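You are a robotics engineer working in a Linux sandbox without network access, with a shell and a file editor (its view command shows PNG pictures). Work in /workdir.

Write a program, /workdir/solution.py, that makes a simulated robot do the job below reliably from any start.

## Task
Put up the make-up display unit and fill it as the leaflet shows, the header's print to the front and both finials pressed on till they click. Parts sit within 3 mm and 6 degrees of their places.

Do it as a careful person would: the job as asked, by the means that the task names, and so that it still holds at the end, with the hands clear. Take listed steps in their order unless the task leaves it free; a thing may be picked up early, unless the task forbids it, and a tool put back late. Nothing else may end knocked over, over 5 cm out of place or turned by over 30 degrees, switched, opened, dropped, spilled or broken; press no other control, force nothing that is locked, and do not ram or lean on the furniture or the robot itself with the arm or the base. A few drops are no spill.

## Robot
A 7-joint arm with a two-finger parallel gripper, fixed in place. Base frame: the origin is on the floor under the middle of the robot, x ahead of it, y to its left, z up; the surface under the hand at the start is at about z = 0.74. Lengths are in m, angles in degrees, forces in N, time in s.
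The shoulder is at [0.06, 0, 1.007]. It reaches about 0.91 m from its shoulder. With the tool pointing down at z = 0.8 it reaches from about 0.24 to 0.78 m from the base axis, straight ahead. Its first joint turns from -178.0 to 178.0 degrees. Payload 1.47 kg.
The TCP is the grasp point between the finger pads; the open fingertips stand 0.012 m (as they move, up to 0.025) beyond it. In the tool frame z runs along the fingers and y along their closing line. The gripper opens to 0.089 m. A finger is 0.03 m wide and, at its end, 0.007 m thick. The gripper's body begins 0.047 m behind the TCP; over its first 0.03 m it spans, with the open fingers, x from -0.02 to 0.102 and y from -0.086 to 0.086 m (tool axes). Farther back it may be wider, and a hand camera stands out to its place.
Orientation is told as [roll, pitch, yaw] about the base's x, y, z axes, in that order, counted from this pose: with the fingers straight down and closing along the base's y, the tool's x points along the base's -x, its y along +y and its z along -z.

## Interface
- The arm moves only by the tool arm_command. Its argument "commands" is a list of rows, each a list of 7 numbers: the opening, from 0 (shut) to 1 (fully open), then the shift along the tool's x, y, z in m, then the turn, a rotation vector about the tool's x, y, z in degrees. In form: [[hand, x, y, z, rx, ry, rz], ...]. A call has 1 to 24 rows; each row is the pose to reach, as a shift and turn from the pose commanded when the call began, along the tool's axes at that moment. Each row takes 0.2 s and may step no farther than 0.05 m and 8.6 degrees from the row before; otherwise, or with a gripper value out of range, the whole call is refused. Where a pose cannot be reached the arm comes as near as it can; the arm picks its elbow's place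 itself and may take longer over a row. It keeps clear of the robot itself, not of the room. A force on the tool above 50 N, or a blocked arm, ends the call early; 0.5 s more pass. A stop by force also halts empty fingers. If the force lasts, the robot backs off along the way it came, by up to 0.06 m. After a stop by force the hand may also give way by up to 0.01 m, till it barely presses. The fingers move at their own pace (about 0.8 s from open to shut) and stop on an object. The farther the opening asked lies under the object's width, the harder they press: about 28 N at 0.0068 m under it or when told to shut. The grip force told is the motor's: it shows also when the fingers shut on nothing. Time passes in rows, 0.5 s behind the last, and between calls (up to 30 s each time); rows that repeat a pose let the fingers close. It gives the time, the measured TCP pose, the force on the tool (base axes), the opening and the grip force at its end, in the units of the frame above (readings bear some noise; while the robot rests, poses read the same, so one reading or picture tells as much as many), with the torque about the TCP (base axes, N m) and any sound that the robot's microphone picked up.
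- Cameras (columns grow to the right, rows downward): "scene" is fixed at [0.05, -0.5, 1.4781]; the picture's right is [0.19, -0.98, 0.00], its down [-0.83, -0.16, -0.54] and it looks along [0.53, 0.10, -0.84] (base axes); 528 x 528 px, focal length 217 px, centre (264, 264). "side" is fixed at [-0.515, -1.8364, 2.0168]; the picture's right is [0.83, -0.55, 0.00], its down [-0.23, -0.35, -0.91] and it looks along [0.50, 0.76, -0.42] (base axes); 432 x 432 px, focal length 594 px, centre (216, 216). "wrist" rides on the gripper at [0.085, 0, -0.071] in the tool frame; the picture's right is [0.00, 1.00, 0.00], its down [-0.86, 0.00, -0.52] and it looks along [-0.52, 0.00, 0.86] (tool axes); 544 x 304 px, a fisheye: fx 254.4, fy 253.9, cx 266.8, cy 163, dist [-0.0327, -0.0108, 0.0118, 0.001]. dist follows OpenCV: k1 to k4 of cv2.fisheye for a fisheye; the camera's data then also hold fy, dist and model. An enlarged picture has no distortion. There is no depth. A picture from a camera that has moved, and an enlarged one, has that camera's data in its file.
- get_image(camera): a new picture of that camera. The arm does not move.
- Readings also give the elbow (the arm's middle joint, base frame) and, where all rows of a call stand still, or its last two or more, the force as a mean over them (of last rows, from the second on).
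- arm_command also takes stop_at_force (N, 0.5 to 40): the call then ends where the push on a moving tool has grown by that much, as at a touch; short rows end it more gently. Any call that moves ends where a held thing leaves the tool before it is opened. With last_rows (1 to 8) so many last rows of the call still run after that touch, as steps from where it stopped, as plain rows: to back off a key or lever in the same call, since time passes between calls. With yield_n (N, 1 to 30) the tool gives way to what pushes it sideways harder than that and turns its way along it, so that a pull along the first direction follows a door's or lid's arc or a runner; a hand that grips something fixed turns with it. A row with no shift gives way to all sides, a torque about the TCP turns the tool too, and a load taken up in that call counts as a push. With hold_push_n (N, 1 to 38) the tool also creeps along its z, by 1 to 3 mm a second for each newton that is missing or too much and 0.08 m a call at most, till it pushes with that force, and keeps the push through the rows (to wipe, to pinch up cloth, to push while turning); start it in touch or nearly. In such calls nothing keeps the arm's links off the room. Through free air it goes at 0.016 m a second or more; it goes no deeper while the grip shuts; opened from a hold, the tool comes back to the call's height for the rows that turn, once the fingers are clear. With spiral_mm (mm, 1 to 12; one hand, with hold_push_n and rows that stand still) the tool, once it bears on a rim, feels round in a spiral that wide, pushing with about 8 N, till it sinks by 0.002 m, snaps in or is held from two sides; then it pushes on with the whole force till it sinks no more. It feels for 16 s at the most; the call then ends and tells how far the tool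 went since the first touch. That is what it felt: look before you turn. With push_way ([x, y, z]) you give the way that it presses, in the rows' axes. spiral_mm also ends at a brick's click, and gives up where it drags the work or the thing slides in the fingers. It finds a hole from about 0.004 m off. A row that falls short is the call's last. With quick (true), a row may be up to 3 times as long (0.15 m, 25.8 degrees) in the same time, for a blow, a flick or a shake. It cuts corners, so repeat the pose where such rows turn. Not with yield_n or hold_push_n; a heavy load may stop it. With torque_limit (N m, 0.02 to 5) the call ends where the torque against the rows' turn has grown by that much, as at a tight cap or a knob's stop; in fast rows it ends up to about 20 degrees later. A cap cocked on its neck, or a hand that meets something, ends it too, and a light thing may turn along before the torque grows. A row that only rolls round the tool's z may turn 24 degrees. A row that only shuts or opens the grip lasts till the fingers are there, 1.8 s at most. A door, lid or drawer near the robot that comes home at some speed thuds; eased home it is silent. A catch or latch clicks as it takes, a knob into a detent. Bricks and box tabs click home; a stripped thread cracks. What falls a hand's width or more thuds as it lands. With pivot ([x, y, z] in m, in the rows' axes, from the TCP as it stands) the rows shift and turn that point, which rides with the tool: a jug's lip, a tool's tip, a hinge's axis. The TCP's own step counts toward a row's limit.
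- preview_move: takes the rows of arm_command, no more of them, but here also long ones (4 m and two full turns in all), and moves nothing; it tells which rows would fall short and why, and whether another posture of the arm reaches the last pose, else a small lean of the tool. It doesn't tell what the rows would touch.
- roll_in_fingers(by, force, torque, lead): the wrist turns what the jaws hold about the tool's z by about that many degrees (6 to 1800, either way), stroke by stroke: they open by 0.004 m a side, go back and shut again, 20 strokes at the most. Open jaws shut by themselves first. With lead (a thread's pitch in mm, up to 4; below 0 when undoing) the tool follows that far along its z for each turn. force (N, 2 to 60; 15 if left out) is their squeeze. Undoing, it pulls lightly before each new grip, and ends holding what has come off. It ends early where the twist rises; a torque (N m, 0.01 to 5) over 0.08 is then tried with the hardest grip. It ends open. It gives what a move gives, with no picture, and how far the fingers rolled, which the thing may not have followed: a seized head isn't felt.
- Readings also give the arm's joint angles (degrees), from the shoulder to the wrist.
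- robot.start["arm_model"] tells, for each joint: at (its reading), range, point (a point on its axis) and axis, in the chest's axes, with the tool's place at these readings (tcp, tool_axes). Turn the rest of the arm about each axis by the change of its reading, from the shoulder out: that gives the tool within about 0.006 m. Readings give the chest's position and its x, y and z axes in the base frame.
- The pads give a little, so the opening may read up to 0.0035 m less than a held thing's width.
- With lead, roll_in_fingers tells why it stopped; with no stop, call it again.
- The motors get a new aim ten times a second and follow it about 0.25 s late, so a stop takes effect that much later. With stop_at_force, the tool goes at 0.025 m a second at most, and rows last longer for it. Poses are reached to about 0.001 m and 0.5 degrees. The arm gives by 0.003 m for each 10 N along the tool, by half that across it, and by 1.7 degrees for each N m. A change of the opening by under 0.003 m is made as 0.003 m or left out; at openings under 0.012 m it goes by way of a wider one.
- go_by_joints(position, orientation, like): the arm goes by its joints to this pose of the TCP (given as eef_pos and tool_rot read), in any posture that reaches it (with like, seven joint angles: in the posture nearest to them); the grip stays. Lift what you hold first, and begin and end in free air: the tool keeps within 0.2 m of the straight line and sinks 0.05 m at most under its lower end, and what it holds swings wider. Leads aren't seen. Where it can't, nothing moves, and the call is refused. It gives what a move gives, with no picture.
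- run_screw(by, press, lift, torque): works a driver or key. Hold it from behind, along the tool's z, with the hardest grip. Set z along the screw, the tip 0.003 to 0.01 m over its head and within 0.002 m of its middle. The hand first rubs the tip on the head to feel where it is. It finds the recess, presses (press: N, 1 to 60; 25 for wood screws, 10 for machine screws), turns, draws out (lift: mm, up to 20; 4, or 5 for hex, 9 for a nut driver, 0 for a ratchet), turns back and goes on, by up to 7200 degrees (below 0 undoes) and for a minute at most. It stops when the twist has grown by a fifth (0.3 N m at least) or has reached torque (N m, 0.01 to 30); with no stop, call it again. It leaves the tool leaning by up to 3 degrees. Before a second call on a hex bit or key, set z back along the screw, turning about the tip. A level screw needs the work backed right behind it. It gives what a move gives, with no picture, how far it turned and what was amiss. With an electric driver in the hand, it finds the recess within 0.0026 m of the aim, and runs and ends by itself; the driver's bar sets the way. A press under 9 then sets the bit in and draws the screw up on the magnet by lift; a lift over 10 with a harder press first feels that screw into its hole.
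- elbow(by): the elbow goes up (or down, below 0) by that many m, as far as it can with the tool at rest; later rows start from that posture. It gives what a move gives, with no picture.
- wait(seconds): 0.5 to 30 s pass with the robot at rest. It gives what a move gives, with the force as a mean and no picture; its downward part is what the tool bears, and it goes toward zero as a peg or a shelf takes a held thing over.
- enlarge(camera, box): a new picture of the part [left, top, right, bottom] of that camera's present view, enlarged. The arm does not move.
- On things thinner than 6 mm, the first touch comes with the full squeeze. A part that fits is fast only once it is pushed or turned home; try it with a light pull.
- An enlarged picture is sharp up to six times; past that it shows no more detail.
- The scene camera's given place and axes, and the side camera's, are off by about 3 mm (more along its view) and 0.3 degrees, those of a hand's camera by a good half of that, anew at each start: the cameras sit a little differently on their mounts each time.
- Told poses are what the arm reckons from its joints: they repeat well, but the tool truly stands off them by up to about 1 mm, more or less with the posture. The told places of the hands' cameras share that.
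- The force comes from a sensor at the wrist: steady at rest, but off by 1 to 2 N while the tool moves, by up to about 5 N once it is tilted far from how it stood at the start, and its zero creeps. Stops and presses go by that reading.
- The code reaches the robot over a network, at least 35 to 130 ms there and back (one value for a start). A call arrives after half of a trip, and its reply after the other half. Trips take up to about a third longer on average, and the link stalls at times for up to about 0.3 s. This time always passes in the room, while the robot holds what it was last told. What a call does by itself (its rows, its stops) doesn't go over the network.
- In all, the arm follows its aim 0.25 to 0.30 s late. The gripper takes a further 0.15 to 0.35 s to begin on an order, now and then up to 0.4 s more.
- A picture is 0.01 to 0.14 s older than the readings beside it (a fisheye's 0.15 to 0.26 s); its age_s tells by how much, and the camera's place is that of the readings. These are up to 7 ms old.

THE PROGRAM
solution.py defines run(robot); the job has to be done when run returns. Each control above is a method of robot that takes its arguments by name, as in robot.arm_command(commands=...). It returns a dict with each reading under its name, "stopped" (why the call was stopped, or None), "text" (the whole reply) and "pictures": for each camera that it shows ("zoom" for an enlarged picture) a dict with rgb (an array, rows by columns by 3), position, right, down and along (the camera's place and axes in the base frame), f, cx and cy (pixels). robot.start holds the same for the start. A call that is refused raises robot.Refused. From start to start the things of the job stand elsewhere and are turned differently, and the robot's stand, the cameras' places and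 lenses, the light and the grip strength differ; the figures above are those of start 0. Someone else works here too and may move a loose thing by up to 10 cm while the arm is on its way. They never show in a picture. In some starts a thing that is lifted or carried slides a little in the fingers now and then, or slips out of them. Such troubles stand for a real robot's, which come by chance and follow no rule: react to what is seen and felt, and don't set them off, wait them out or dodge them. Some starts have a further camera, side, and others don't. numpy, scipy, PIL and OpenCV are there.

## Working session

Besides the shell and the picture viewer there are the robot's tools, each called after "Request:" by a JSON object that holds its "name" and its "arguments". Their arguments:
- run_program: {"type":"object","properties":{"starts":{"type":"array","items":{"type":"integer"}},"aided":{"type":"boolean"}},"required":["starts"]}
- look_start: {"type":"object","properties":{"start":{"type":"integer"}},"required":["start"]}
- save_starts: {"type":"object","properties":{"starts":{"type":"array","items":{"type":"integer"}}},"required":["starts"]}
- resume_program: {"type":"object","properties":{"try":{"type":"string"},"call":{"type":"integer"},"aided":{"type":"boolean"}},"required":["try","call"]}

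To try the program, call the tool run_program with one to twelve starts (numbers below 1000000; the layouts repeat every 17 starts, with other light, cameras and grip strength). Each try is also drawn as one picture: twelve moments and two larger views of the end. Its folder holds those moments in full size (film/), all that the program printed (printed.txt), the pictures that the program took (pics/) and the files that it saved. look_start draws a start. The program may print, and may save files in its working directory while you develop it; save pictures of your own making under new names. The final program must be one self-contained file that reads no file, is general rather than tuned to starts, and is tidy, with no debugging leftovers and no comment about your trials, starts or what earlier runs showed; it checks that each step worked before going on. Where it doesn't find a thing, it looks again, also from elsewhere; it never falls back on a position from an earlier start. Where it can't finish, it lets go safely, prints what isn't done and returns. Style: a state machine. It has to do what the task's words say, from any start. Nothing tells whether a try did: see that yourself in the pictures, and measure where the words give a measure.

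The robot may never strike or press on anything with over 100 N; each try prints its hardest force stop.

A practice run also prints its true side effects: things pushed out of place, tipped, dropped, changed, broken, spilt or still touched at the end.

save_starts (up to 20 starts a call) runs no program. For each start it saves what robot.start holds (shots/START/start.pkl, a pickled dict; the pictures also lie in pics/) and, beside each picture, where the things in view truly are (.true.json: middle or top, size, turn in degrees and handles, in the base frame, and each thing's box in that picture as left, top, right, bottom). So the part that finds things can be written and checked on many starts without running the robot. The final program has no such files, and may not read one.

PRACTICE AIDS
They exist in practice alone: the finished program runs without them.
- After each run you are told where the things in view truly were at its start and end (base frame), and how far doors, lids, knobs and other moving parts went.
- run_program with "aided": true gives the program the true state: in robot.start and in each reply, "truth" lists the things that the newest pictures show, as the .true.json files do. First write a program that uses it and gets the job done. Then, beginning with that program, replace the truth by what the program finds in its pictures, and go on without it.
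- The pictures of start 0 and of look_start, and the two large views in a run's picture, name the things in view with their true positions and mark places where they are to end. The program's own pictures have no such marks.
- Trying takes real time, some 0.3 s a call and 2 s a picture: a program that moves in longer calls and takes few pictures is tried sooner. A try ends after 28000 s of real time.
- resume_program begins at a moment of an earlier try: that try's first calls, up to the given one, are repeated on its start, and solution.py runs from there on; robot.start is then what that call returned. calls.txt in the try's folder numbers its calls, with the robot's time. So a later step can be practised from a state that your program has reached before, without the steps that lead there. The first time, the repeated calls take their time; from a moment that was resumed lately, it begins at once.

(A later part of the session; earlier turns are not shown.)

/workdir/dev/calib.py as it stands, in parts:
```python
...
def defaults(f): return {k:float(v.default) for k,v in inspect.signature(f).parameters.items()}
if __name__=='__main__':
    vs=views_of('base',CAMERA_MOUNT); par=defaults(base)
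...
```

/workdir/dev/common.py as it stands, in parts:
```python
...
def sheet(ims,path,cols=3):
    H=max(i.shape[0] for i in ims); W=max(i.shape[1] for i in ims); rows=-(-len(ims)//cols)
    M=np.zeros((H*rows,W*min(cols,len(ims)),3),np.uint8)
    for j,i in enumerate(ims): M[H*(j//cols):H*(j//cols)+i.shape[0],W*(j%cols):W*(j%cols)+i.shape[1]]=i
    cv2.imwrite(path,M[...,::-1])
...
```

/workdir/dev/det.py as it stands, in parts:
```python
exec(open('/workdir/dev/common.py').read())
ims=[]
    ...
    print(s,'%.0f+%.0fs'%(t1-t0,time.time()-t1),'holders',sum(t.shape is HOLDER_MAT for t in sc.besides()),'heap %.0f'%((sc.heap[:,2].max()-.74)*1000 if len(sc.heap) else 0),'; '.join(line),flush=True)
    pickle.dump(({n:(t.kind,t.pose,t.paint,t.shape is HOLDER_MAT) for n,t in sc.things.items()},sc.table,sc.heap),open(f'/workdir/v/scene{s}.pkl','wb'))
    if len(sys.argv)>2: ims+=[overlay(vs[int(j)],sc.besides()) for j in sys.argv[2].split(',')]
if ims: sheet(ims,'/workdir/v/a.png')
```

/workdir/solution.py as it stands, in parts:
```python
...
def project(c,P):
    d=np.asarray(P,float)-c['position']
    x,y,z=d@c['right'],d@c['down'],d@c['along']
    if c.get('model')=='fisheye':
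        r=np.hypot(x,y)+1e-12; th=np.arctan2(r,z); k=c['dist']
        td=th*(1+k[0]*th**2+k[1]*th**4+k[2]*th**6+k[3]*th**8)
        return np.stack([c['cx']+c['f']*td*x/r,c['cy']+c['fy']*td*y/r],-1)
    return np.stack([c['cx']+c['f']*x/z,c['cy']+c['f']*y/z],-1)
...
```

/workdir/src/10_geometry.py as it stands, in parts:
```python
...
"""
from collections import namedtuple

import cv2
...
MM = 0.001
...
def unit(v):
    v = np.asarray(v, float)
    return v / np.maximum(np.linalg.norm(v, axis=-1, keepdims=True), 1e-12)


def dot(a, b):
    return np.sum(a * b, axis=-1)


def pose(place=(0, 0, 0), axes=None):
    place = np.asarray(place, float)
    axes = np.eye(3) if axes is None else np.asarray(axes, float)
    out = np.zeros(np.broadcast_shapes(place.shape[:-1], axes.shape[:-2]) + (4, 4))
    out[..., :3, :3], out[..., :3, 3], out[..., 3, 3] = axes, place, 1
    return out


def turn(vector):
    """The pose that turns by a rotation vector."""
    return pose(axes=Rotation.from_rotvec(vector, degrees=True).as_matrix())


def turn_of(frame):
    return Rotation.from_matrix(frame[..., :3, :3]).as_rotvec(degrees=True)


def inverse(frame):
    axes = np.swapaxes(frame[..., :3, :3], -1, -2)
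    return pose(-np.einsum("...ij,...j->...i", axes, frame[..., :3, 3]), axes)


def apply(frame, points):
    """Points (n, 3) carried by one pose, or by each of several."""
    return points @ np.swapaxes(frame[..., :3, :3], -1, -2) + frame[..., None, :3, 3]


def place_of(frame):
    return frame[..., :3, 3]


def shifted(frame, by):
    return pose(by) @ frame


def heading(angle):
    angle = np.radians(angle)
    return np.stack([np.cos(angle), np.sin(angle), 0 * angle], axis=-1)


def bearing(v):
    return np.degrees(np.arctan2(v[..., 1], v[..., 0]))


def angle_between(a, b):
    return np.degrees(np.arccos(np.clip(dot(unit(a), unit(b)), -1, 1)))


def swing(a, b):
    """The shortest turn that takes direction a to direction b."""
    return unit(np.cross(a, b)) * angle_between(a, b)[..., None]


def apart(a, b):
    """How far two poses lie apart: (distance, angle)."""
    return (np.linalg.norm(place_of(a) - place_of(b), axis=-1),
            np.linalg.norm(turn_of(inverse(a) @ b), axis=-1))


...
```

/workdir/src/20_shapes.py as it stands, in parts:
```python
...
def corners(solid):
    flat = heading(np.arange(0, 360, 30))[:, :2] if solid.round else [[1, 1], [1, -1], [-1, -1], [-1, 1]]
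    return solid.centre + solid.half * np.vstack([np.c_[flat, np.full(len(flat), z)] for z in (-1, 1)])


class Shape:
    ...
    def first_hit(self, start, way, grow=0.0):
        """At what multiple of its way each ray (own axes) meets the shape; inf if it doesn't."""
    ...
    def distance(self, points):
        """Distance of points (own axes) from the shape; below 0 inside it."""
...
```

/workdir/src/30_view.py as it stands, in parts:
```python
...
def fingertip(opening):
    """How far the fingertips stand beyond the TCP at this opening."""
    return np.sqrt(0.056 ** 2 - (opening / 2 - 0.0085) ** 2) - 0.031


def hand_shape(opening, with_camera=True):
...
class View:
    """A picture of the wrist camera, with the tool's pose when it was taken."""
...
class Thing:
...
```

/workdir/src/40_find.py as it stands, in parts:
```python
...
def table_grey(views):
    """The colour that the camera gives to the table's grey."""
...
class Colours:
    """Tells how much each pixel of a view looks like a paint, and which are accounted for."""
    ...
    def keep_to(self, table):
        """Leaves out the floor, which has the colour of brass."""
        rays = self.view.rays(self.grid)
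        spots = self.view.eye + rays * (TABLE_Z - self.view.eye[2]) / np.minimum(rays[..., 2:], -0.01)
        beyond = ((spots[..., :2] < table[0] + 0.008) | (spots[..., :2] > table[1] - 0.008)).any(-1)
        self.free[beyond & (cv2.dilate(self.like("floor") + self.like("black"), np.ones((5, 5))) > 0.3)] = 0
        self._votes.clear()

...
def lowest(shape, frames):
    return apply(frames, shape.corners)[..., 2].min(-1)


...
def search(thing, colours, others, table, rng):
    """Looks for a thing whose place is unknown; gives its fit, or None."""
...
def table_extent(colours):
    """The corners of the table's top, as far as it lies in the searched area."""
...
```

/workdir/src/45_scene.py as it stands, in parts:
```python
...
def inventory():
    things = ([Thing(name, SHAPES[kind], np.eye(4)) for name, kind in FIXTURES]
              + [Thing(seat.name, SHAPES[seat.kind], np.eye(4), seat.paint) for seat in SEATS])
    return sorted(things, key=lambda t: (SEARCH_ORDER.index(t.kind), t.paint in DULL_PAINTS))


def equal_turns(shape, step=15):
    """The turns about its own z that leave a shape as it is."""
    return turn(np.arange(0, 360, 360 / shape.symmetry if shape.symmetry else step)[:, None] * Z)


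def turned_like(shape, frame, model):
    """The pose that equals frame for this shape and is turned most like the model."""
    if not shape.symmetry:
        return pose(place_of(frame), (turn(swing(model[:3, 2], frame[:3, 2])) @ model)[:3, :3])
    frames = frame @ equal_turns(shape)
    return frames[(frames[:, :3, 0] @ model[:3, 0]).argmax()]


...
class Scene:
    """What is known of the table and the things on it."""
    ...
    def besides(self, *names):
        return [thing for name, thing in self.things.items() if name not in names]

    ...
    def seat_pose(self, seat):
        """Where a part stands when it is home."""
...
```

```bash
cd /workdir; cat > src/50_reach.py <<'E'


# ------------------------------------------------------------- the arm's reach

SHOULDER = np.array([0.06, 0, 1.007])
UPPER_ARM, FOREARM = np.array([0.293, 0.0525]), np.array([0.3425, 0.0775])  # along and across
WRIST_BACK, WRIST_ASIDE = 0.247, 0.076
STRETCH = (0.26, 0.641)  # from the shoulder to the wrist
FINGERS_DOWN = pose(axes=np.diag([-1.0, 1, -1]))
Posture = namedtuple("Posture", "angles stretch wrist")


def posture(tool):
    """The arm's joint angles for tool poses, with the elbow up."""
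    z = tool[..., :3, 2]
    flange = place_of(tool) - WRIST_BACK * z - SHOULDER
    upper, lower = np.linalg.norm(UPPER_ARM), np.linalg.norm(FOREARM)
    bends = np.arctan2(*UPPER_ARM[::-1]), np.arctan2(*FOREARM[::-1])
    forearm = unit(flange * [1, 1, 0])
    for _ in range(12):
        aside = unit(forearm - dot(forearm, z)[..., None] * z)
        wrist = flange - WRIST_ASIDE * aside
        stretch, q1 = np.linalg.norm(wrist, axis=-1), np.arctan2(wrist[..., 1], wrist[..., 0])
        q2 = (np.arccos(wrist[..., 2] / stretch) - bends[0]
              - np.arccos(np.clip((upper ** 2 + stretch ** 2 - lower ** 2) / (2 * upper * stretch), -1, 1)))
        q4 = np.arccos(np.clip((stretch ** 2 - upper ** 2 - lower ** 2) / (2 * upper * lower), -1, 1)) + sum(bends)
        forearm = np.sin(q2 + q4)[..., None] * heading(np.degrees(q1)) + np.cos(q2 + q4)[..., None] * Z
    axis4, axis6 = heading(np.degrees(q1) + 90), unit(np.cross(forearm, z))
    q5 = np.arctan2(dot(np.cross(axis4, axis6), forearm), dot(axis4, axis6))
    q6 = np.arccos(np.clip(dot(forearm, z), -1, 1))
    q7 = np.arctan2(-dot(aside, tool[..., :3, 1]), dot(aside, tool[..., :3, 0]))
    return Posture(np.degrees(np.stack([q1, q2, 0 * q1, q4, q5, q6, q7], -1)), stretch, wrist + SHOULDER)


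def reachable(tool, spare=0.0):
    """Whether the arm gets there; spare (0 to 1) keeps it further from its limits."""
    angles, stretch, _ = posture(tool)
    return ((stretch > STRETCH[0] + 0.02 * spare) & (stretch < STRETCH[1] - 0.004 * spare)
            & (np.abs(angles[..., 4]) < 110 - 15 * spare) & (np.abs(angles[..., 5] - 90) < 75 - 7 * spare)
            & (np.abs(angles[..., 6]) < 160 - 15 * spare))


def leaning(lean, twist):
    """The tool's turn from its lean off the vertical (a rotation vector) and its twist about that."""
    return turn(lean) @ turn(np.multiply.outer(twist, Z)) @ FINGERS_DOWN


def lean_and_twist(tool):
    """The twist is counted so that going from one to another never winds the last joint up."""
    lean = swing(-Z, tool[:3, 2])
    outward = bearing(place_of(tool) - SHOULDER)
    return lean, outward + (bearing((turn(-lean) @ tool)[:3, 1]) - 90 - outward) % 360


def line(start, goal, step, angle):
    """Poses on the straight way to a goal, without the start."""
    (lean_a, twist_a), (lean_b, twist_b) = lean_and_twist(start), lean_and_twist(goal)
    way = place_of(goal) - place_of(start)
    count = int(max(np.linalg.norm(way) / step, np.hypot(np.linalg.norm(lean_b - lean_a), twist_b - twist_a) / angle))
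    s = np.arange(1, count + 2) / (count + 1)
    return shifted(leaning(lean_a + np.outer(s, lean_b - lean_a), twist_a + s * (twist_b - twist_a)),
                   place_of(start) + np.outer(s, way))


def looking(eye, target, top):
    """The tool pose that has the camera at eye looking at target, with the picture's top toward a bearing."""
    along = unit(np.subtract(target, eye))
    right = unit(np.cross(along, heading(top)))
    return pose(eye, np.column_stack([right, np.cross(along, right), along])) @ inverse(CAMERA_MOUNT)


# --------------------------------------------------------- room for the hand

CELL = 0.001
MAP = np.array([[0.1, -0.8], [1.15, 0.8]])
# Room to the side and underneath (mm) and what having it is worth. The first is a must.
GRADES = [(1, 1, 0), (2.5, 1.2, 3), (4, 1.2, 2), (7, 1.5, 1.2), (11, 2, 0.6)]
BODY_ROOM = 4 * MM  # more room under all but the fingers
TRAVEL_ROOM = [(22, 20), (11, 10)]
WRIST_RADIUS = 0.065


def cells(points):
    return np.clip(np.rint((points[..., :2] - MAP[0]) / CELL), 0, np.rint((MAP[1] - MAP[0]) / CELL)).astype(np.int32)


@lru_cache(maxsize=100)
def top_view(thing):
    """The cells that a thing covers and the heights of its top there."""
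    low, high = cells(thing.corners.min(0) - CELL), cells(thing.corners.max(0) + CELL) + 1
    grid = np.moveaxis(np.mgrid[low[0]:high[0], low[1]:high[1]], 0, -1) * CELL + MAP[0]
    back, sky = inverse(thing.pose), 2.0
    starts = apply(back, np.c_[grid.reshape(-1, 2), np.full(grid.size // 2, sky)])
    heights = sky - thing.shape.first_hit(starts, -back[:3, 2])
    return np.s_[low[0]:high[0], low[1]:high[1]], heights.reshape(grid.shape[:2]).astype(np.float32)


@lru_cache(maxsize=None)
def surface(shape):
    """Points all over a shape, closer together near its origin's level."""
    points = []
    for s in shape.solids:
        step = np.clip(0.06 * (abs(s.centre[2]) + s.half.max()), 3.5 * MM, 10 * MM)
        ticks = [np.linspace(-1, 1, int(2 * h / step) + 2) for h in s.half]
        grid = np.stack(np.meshgrid(*ticks), -1).reshape(-1, 3)
        grid = grid[np.abs(grid).max(1) == 1]
        if s.round:
            grid[:, :2] /= np.maximum(np.hypot(*grid.T[:2]), 1)[:, None]
        points.append(s.centre + s.half * grid)
    points = np.vstack(points)
    return points[shape.distance(points) > -0.2 * MM]


@lru_cache(maxsize=None)
def hand_points(opening, shut):
    """Points on the hand as it goes from one opening to another."""
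    fingers = surface(hand_shape(shut))
    return np.vstack([surface(hand_shape(opening)), fingers[fingers[:, 2] > -0.015]])


class Relief:
    """How high things stand over each spot of the table. What is above that has a free way up."""

    def __init__(self, scene, *left_out):
        heights = np.full(cells(MAP[1]) + 1, TABLE_Z, np.float32)
        np.maximum.at(heights, tuple(cells(scene.heap).T), scene.heap[:, 2])
        heights = cv2.dilate(heights, np.ones((round(HEAP_CELL / CELL),) * 2))
        for thing in scene.besides(*left_out):
            window, top = top_view(thing)
            heights[window] = np.maximum(heights[window], top)
        self._grown = {0: heights}

    def grown(self, radius):
        """The heights with everything widened by a radius in mm."""
        if radius not in self._grown:
            known = max(r for r in self._grown if r < radius)
            more = min(radius - known, 6)
            ticks = np.arange(-int(more), int(more) + 1)
            disc = np.hypot(ticks, ticks[:, None]) <= more + 0.3
            self._grown[known + more] = cv2.dilate(self._grown[known], disc.astype(np.uint8))
            return self.grown(radius)
        return self._grown[radius]

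    def lack(self, tools, points, rooms, extra=0.0):
        """For each room (side, under) and pose: by how much the points would have to rise to have it."""
        maps, out = [self.grown(side) for side, *_ in rooms], []
        for chunk in np.array_split(tools, len(tools) // 100 + 1):
            world = apply(chunk, points)
            index = cells(world) @ np.array([maps[0].shape[1], 1], np.int32)
            out.append([(heights.take(index) - world[..., 2] + extra).max(-1) + room[1] * MM
                        for heights, room in zip(maps, rooms)])
        return np.concatenate(out, axis=1)

    def grade(self, tools, points):
        """A mark for the room that the hand has at these poses; -inf where it has none."""
        roomy = self.lack(tools, points, GRADES, BODY_ROOM * (points[:, 2] < -0.02)) < 0
        wrists = posture(tools).wrist
        free = wrists[:, 2] - WRIST_RADIUS > self.grown(50)[tuple(cells(wrists).T)]
        return np.where(roomy[0] & free, np.array(GRADES)[:, 2] @ roomy, -np.inf)

    def route(self, start, goal, points):
        """Poses from above the start to above the goal that take the points over everything; or None."""
        middle = (place_of(start) + place_of(goal)) / 2
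        (_, twist_a), (_, twist_b) = lean_and_twist(start), lean_and_twist(goal)
        detours = [shifted(leaning(np.zeros(3), (twist_a + twist_b) / 2),
                           heading(bearing(middle)) * out + middle[2] * Z) for out in (0.5, 0.6, 0.42)]
        for room in TRAVEL_ROOM:
            for stops in [[start, goal]] + [[start, detour, goal] for detour in detours]:
                path = np.concatenate([start[None]] + [line(a, b, 0.012, 4) for a, b in zip(stops, stops[1:])])
                path[:, 2, 3] = arch(path[:, 2, 3] + np.maximum(self.lack(path, points, [room])[0], 0))
                if reachable(path).all() and np.abs(np.diff(posture(path).angles, axis=0)).max() < 45:
                    return path
        return None


def arch(heights):
    """The lowest curve without a dip that lies over the heights."""
    i, j, k = np.ogrid[(slice(len(heights)),) * 3]
    chords = heights[j] + (heights[k] - heights[j]) * (i - j) / np.maximum(k - j, 1)
    return np.where((j <= i) & (i <= k), chords, 0).max((1, 2))
E
cat > src/55_plan.py <<'E'


# ------------------------------------------------------------ planning grasps

# A way to take a kind of thing (mm): the bearing of the closing line and the width along it, the heights
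# between which the pads bear, how far under the top the fingertips may end, and shifts to the side.
Purchase = namedtuple("Purchase", "bearing width span depths offsets")
PURCHASES = {
    "rail": [Purchase(90, 35, (0, 31), (10, 13), (0, -15, 15, -30, 30))],
    "lipstick": [Purchase(0, 19, (35, 73), (14, 24, 32, 40), (0,))],
    "bottle": [Purchase(0, 22.6, (60, 86), (16, 25, 33), (0,)), Purchase(0, 29, (3, 53), (55, 65, 75), (0,))],
    "pot": [Purchase(0, 37, (1, 24), (9, 11, 18), (0,))],
    "post": [Purchase(90, 18, (0, 134), (24, 36, 55), (0,)), Purchase(0, 22, (0, 134), (24, 36, 55), (0,))],
    "header": [Purchase(b, 4, (0, 99), (22, 32), (0, -20, 20, -40, 40)) for b in (90, 270)],
    "finial": [Purchase(0, 24.5, (0.5, 14.4), (15, 17.5), (0,))],
}
PAD_HALF, PAD_LENGTH = 13.5 * MM, 35 * MM
SLACK_OPENING = 9 * MM  # how much wider than the thing the fingers open
LOOK_HEIGHT = 0.045
STEADY_LEAN = 30  # a part goes into its seat only if the fingers lean on it no more than this

Hold = namedtuple("Hold", "grip width lean cost")  # grip: the tool's pose in the thing's axes
Move = namedtuple("Move", "thing hold pick place seat mark")  # without a seat the thing is only set down


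def opening_for(hold):
    return max(hold.width + SLACK_OPENING, 15 * MM)


def hand_around(hold):
    return hand_points(opening_for(hold), hold.width)


@lru_cache(maxsize=None)
def holds(kind):
    """All the ways to have a kind of thing between the pads."""
    shape, found = SHAPES[kind], []
    for bearing_, width, span, depths, offsets in PURCHASES[kind]:
        hand, tip = surface(hand_shape(width * MM)), fingertip(width * MM)
        top = pose(shape.height * Z) @ turn((bearing_ - 90) * Z) @ FINGERS_DOWN
        leans = range(-30, 31, 15) if len(offsets) > 1 else range(-135, 136, 15)
        for lean, over, depth, offset in product(leans, (15.5, 11, 7), depths, offsets):
            if over < 15.5 and (lean == 0 or len(offsets) > 1):
                continue
            cos, sin = np.abs(heading(lean)[:2])
            fingertips = np.array([offset + np.sign(lean) * (over - 15.5 * cos), 0, depth - 15.5 * sin]) * MM
            grip = top @ pose(fingertips) @ turn(lean * Y) @ pose(-tip * Z)
            axis = np.outer(np.arange(*span), Z * MM) + offset * MM * top[:3, 0]
            x, _, z = apply(inverse(grip), axis).T
            contact = axis[(np.abs(x) < PAD_HALF) & (z < tip) & (z > tip - PAD_LENGTH)]
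            room = shape.distance(apply(grip, hand)) - np.where(hand[:, 2] < tip - PAD_LENGTH - 5 * MM, 5 * MM, -MM)
            if len(contact) >= 7 and room.min() > 0:
                lever = np.linalg.norm((contact.mean(0) - shape.middle) * [1, 1, sin])
                found.append(Hold(grip, width * MM, abs(lean), 12 / min(len(contact), 24) + lever / 0.02))
    return found


def approach(tool, height):
    """The tool's pose this far back on its way down, which runs between the fingers' faces."""
    closing = tool[..., :3, 1]
    return shifted(tool, height * unit(Z - closing[..., 2:] * closing))


def marks(tools, points, relief, carried=None):
    """How good these poses are for the hand to come down to; -inf for those that it can't."""
    out = np.full(len(tools), -np.inf)
    lean, slope = angle_between(tools[:, :3, 2], -Z), np.abs(angle_between(tools[:, :3, 1], Z) - 90)
    index = np.flatnonzero((lean < 95) & (slope < 25) & reachable(tools, 1))
    out[index] = np.minimum(relief.grade(tools[index], points),
                            relief.grade(approach(tools[index], 0.02), points[::3]))
    index = np.flatnonzero(np.isfinite(out))
    rise = relief.lack(tools[index], np.vstack([points[::3]] + ([] if carried is None else [carried])),
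                       TRAVEL_ROOM[-1:])[0]
    out[index[~reachable(approach(tools[index], np.maximum(rise, LOOK_HEIGHT)[:, None]), 0.5)]] = -np.inf
    angles, stretch, _ = posture(tools)
    return (out - lean / 20 - slope / 8 - (np.abs(angles[:, 6]) / 110) ** 2
            - np.maximum(stretch - 0.6, 0) * 20 - np.maximum(np.abs(angles[:, 4]) - 45, 0) / 30)


def best_pose(frames, hold, shape, relief):
    """The best of the tool poses that have this hold on a thing at one of the frames, and its mark."""
    tools = frames @ hold.grip
    grades = marks(tools, hand_around(hold), relief, apply(inverse(hold.grip), surface(shape)[::3]))
    return tools[grades.argmax()], grades.max()


def picks(thing, relief, leans):
    """(mark, hold, tool pose) for each hold that can be had on the thing as it is, the best first."""
    frame = thing.pose
    if not thing.shape.symmetry and thing.tilt > 1:
        frame = turned_like(thing.shape, frame, pose(axes=np.column_stack(
            [level := unit(np.cross(Z, frame[:3, 2])), np.cross(frame[:3, 2], level), frame[:3, 2]])))
    found = []
    for hold in holds(thing.kind):
        if leans[0] <= hold.lean <= leans[1]:
            tool, mark = best_pose(frame @ equal_turns(thing.shape), hold, thing.shape, relief)
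            if np.isfinite(mark):
                found.append((mark - hold.cost, hold, tool))
    return sorted(found, key=lambda entry: -entry[0])


def best_move(thing, options, frames, relief, seat=None):
    """The best way to take the thing by one of the options to one of the frames; or None."""
    best = None
    for mark, hold, pick in options:
        if best and mark + sum(grade[2] for grade in GRADES) < best.mark:
            break
        place, more = best_pose(frames, hold, thing.shape, relief)
        if np.isfinite(more) and (best is None or mark + more > best.mark):
            best = Move(thing, hold, pick, place, seat, mark + more)
    return best


def free_spots(scene, relief, near, radius, count=6):
    """Flat places on the table or a mat with much room around them."""
    coarse, every = relief.grown(4)[::5, ::5], 5 * CELL
    spots = np.dstack([np.moveaxis(np.indices(coarse.shape), 0, -1) * every + MAP[0], coarse])
    inside = ((spots[..., :2] > scene.table[0] + 0.03) & (spots[..., :2] < scene.table[1] - 0.03)).all(-1)
    low = coarse < TABLE_Z + (MAT_TOP + 2) * MM
    even = cv2.morphologyEx(coarse, cv2.MORPH_GRADIENT, np.ones((3, 3))) < 2 * MM
    flat = ndimage.distance_transform_edt(inside & low & even) * every > radius + 0.012
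    out = np.linalg.norm(spots[..., :2] - SHOULDER[:2], axis=-1)
    worth = (np.minimum(ndimage.distance_transform_edt(low) * every, 0.09) - 0.5 * np.maximum(np.abs(out - 0.48) - 0.12, 0)
             - 0.1 * np.linalg.norm(spots - near, axis=-1))
    spots, worth, picked = spots[flat], worth[flat], []
    while len(picked) < count and len(spots):
        picked.append(spots[worth.argmax()])
        far = np.linalg.norm(spots - picked[-1], axis=1) > 0.08
        spots, worth = spots[far], worth[far]
    return np.reshape(picked, (-1, 3))


def resting_poses(thing, scene, relief, lying):
    """Poses in which the thing may be set down, standing or lying."""
    shape = thing.shape
    stances = turn(90 * X) @ turn(np.arange(0, 360, 90)[:, None] * Z) if lying else np.eye(4)[None]
    frames = (turn(np.arange(0, 360, 20)[:, None] * Z)[:, None] @ stances @ pose(-shape.middle)).reshape(-1, 4, 4)
    frames[:, 2, 3] -= lowest(shape, frames)
    radius = np.linalg.norm(apply(frames[0], shape.corners)[:, :2], axis=1).max()
    return (pose(free_spots(scene, relief, thing.middle, radius))[:, None] @ frames).reshape(-1, 4, 4)


def plan_seating(scene, thing, seat):
    relief = Relief(scene, thing.name)
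    return best_move(thing, picks(thing, relief, (0, STEADY_LEAN)),
                     scene.seat_pose(seat) @ equal_turns(thing.shape), relief, seat)


def plan_setting_down(scene, thing, lying=False):
    relief = Relief(scene, thing.name)
    return best_move(thing, picks(thing, relief, (0, 180))[:25], resting_poses(thing, scene, relief, lying), relief)
E
python3 - <<'E'
p='/workdir/src/10_geometry.py'; s=open(p).read()
s=s.replace("from collections import namedtuple\n","from collections import Counter, namedtuple\nfrom enum import Enum, auto\nfrom functools import lru_cache\nfrom itertools import product\n")
open(p,'w').write(s)
E
cat > dev/plan.py <<'E'
exec(open('/workdir/dev/common.py').read())
def load_scene(s):
    th,table,heap=pickle.load(open(f'/workdir/v/scene{s}.pkl','rb')); sc=Scene(); sc.table,sc.heap=table,heap
    for n,(k,P,paint,h) in th.items(): sc.put(Thing(n,HOLDER_MAT if h else SHAPES[k],P,paint))
    return sc
def relief_pic(sc):
    h=Relief(sc).grown(0); return cv2.applyColorMap(np.clip((h[::-1,::-1]-.74)/.15*255,0,255).astype(np.uint8),cv2.COLORMAP_TURBO)[::2,::2,::-1]
if __name__=='__main__':
    t0=time.time(); print({k:len(holds(k)) for k in PURCHASES},len(hand_points(0.03,0.02)),time.time()-t0)
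    sheet([relief_pic(load_scene(s)) for s in (0,4,5,8)],'/workdir/v/a.png',2)
E
python3 dev/plan.py
```

```text
{'rail': 20, 'lipstick': 199, 'bottle': 254, 'pot': 95, 'post': 276, 'header': 98, 'finial': 54} 4839 0.9263267517089844
```

View /workdir/v/a.png

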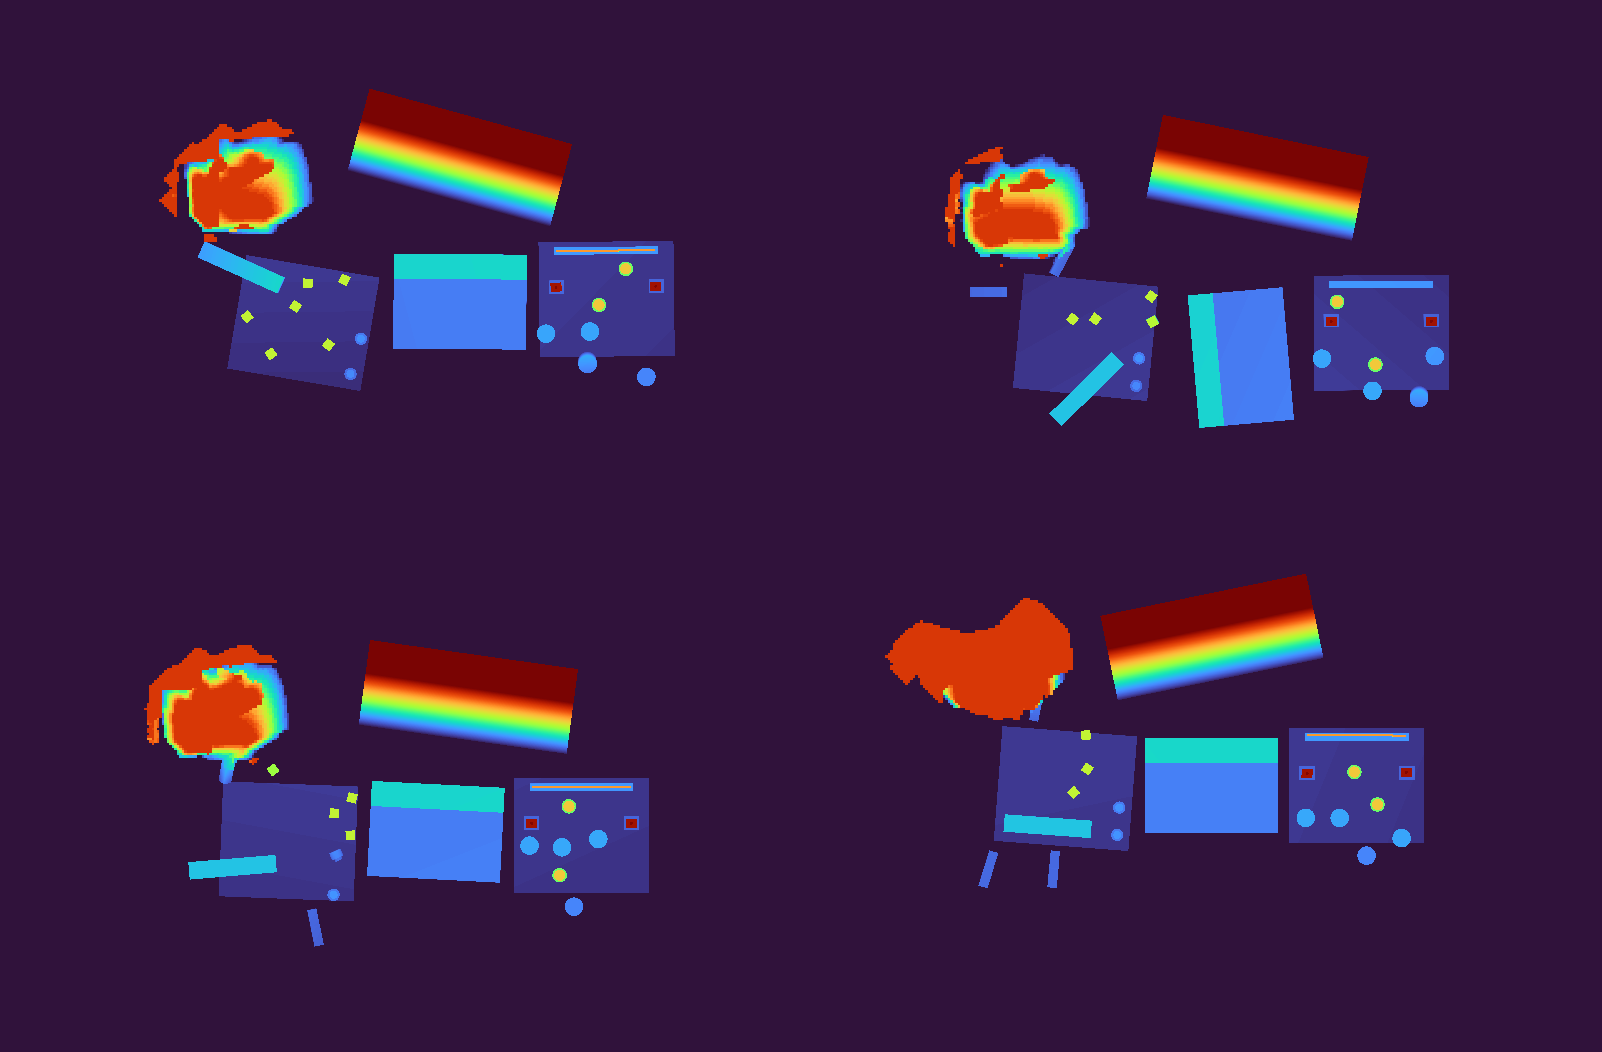

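```bash
cd /workdir; cat > src/60_arm.py <<'E'


# ------------------------------------------------------------- moving the arm

ROW_STEP, ROW_TURN, MOST_ROWS = 0.046, 8.0, 24
ELBOW_DRIFT = 25  # of the third joint, before the posture is put right


class Trouble(Exception):
    """Something isn't as it should be; the text says what."""


class Arm:
    def __init__(self, robot):
        self.robot, self.reply, self.mount = robot, robot.start, CAMERA_MOUNT
        self.opening = FULL_OPENING
        self._lens = None

    @property
    def tool(self):
        axes = Rotation.from_euler("xyz", self.reply["tool_rot"], degrees=True).as_matrix()
        return pose(self.reply["eef_pos"], axes) @ FINGERS_DOWN

    @property
    def width(self):
        return self.reply["gripper_width"]

    def rows(self, poses, **options):
        """One call through these poses; tells whether it got to the last one unhindered."""
        steps = inverse(self.tool) @ np.asarray(poses)
        rows = np.c_[np.full(len(steps), self.opening / FULL_OPENING), place_of(steps), turn_of(steps)]
        self.reply = self.robot.arm_command(commands=rows.tolist(), **options)
        distance, angle = apart(self.tool, poses[-1])
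        return not self.reply["stopped"] and distance < 0.006 and angle < 2.5

    def follow(self, path, step=ROW_STEP, rest=0, **options):
        """Goes along a path of poses that lie close together."""
        while True:
            picked, last = [], self.tool
            while len(picked) < MOST_ROWS - rest and len(path):
                distance, angle = apart(last, path[:60])
                count = max(1, np.logical_and.accumulate((distance <= step) & (angle <= ROW_TURN)).sum())
                last, path = path[count - 1], path[count:]
                picked.append(last)
            if not self.rows(picked + [last] * rest * (not len(path)), **options):
                return False
            if not len(path):
                return True

    def go(self, *stops, rest=0, step=ROW_STEP):
        """Goes straight from stop to stop, or along a path, in free air."""
        stops = [self.tool, *stops]
        path = np.concatenate([line(a, b, step / 4, 2) for a, b in zip(stops, stops[1:])])
        if not self.follow(path, step, rest):
            raise Trouble(f"the arm didn't get where it should ({self.reply['stopped'] or 'it fell short'})")

    def feel(self, goal, force, step):
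        """Creeps toward a goal till it is there or touches; tells whether it touched."""
        self.follow(line(self.tool, goal, step * 0.99, 2), step, stop_at_force=force)
        return bool(self.reply["stopped"])

    def grip(self, opening):
        self.opening = opening
        self.rows([self.tool])

    def jump(self, goal):
        """Goes by the joints into the posture that the plans count on. Needs free air."""
        angles = Rotation.from_matrix((goal @ FINGERS_DOWN)[:3, :3]).as_euler("xyz", degrees=True)
        try:
            self.reply = self.robot.go_by_joints(position=place_of(goal).tolist(), orientation=angles.tolist(),
                                                 like=posture(goal).angles.tolist())
        except self.robot.Refused:
            pass

    def keep_elbow_up(self):
        if abs(self.reply["joint angles"][2]) > ELBOW_DRIFT:
            self.reply = self.robot.elbow(by=0.2)

    def wide_view(self):
        self._lens = self.robot.get_image(camera="wrist")["pictures"]["wrist"]
        return View(self._lens, self.width, self.mount)

    def close_view(self, points=None, margin=15):
        """An enlarged picture that takes in the points, or else the whole middle of the view."""
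        wide = View(self._lens, self.width, self.mount)
        wide.camera = self.tool @ self.mount
        size = np.array(wide.rgb.shape[1::-1])
        half, centre = size.min() // 2 - 2, wide.centre
        if points is not None:
            pixels = np.clip(wide.project(points), 0, size)
            half = min(half, max(48, np.ptp(pixels, axis=0).max() / 2 + margin))
            centre = (pixels.min(0) + pixels.max(0)) / 2
        centre = np.clip(centre, half, size - half)
        box = [int(v) for v in (*(centre.round() - int(half)), *(centre.round() + int(half)))]
        return View(self.robot.enlarge(camera="wrist", box=box)["pictures"]["zoom"], self.width, self.mount)
E
cat > dev/collect2.py <<'E'
import pickle
SURVEY = [((0.47, -0.42), (0.51, -0.42)), ((0.42, -0.20), (0.45, -0.20)), ((0.55, -0.05), (0.55, -0.05)), ((0.42, 0.14), (0.45, 0.14)),
          ((0.47, 0.42), (0.51, 0.40)), ((0.66, 0.44), (0.66, 0.36)), ((0.78, 0.14), (0.66, 0.17)), ((0.78, -0.14), (0.62, -0.14)), ((0.72, -0.40), (0.60, -0.38))]
def run(robot):
    arm=Arm(robot); out={}
    orig=View.__init__
    def init(self,picture,opening,mount): orig(self,picture,opening,mount); self.picture=picture
    View.__init__=init
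    t=arm.tool; n=6
    arm.rows([shifted(t,Z*(1.1-t[2,3])*(i+1)/n) for i in range(n)])
    views=[]; log=[]
    for j,(eye,target) in enumerate(SURVEY):
        g=looking([*eye,1.15],[*target,0.76],0.3*bearing(np.array(eye)))
        if j==0: arm.jump(g)
        arm.go(g,rest=2); views+=[arm.wide_view(),arm.close_view()]; log.append((arm.reply['joint angles'],posture(g).angles))
    grey=table_grey(views); cols=[Colours(v,grey) for v in views]; table=table_extent(cols)
    for c in cols: c.keep_to(table)
    base=search(inventory()[0],cols,[],table,np.random.default_rng(0)).thing
    cal=[]
    for z,tw in ((1.02,-110),(0.93,-110),(0.93,-40),(0.93,40),(0.93,110),(1.02,110)):
        p=np.r_[base.middle[:2],z]; g=shifted(leaning(np.zeros(3),bearing(p-SHOULDER)+180+tw),p)
        arm.go(g,rest=2); cal.append(arm.close_view(base.corners)); log.append((arm.reply['joint angles'],posture(g).angles))
    pickle.dump(dict(views=[v.picture for v in views],cal=[v.picture for v in cal],log=log,base=base.pose),open('out.pkl','wb'))
    print(arm.reply['t'])
E
cat > build.sh <<'E'
#!/bin/sh
# usage: build.sh [extra dev files]
cd /workdir; cat src/*.py > solution.py; for f in "$@"; do printf '\n\n' >> solution.py; cat "$f" >> solution.py; done; python3 -m py_compile solution.py
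E
chmod +x build.sh; ./build.sh dev/collect2.py; python3 - <<'E'
exec(open('/workdir/dev/common.py').read()); exec(open('/workdir/dev/collect2.py').read())
for eye,target in SURVEY:
    g=looking([*eye,1.15],[*target,0.76],0.3*bearing(np.array(eye))); p=posture(g); print(place_of(g),p.angles.round(0),p.stretch.round(3),reachable(g,1))
E
```

```text
[ 0.4454 -0.4115  1.0427] [-54.  -2.  -0. 118.  38.  42. -64.] 0.442 True
[ 0.3921 -0.1945  1.0433] [-37. -41.  -0. 152.  27.  41. -45.] 0.284 True
[ 0.5136 -0.0484  1.0457] [ -7. -26.  -0. 141.   5.  34.  -9.] 0.338 True
[0.3918 0.1371 1.0433] [ 28. -49.   0. 157. -21.  41.  34.] 0.258 False
[0.4451 0.4072 1.0432] [ 54.  -1.   0. 116. -38.  45.  63.] 0.447 True
[0.624  0.4135 1.049 ] [ 43.  31.   0.  71. -28.  62.  40.] 0.594 True
[0.7146 0.1454 1.0612] [12. 28.  0. 68.  3. 69.  8.] 0.599 True
[ 0.7068 -0.1373  1.0673] [-12.  33.  -0.  57.   0.  81.  -9.] 0.621 True
[ 0.6551 -0.3891  1.0613] [-35.  49.  -0.  32.   6.  86. -26.] 0.647 False
```

```bash
cd /workdir; sed -i 's/((0.42, 0.14), (0.45, 0.14))/((0.43, 0.17), (0.45, 0.17))/; s/((0.72, -0.40), (0.60, -0.38))/((0.71, -0.38), (0.61, -0.37))/' dev/collect2.py; ./build.sh dev/collect2.py
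```

```text
(no output)
```

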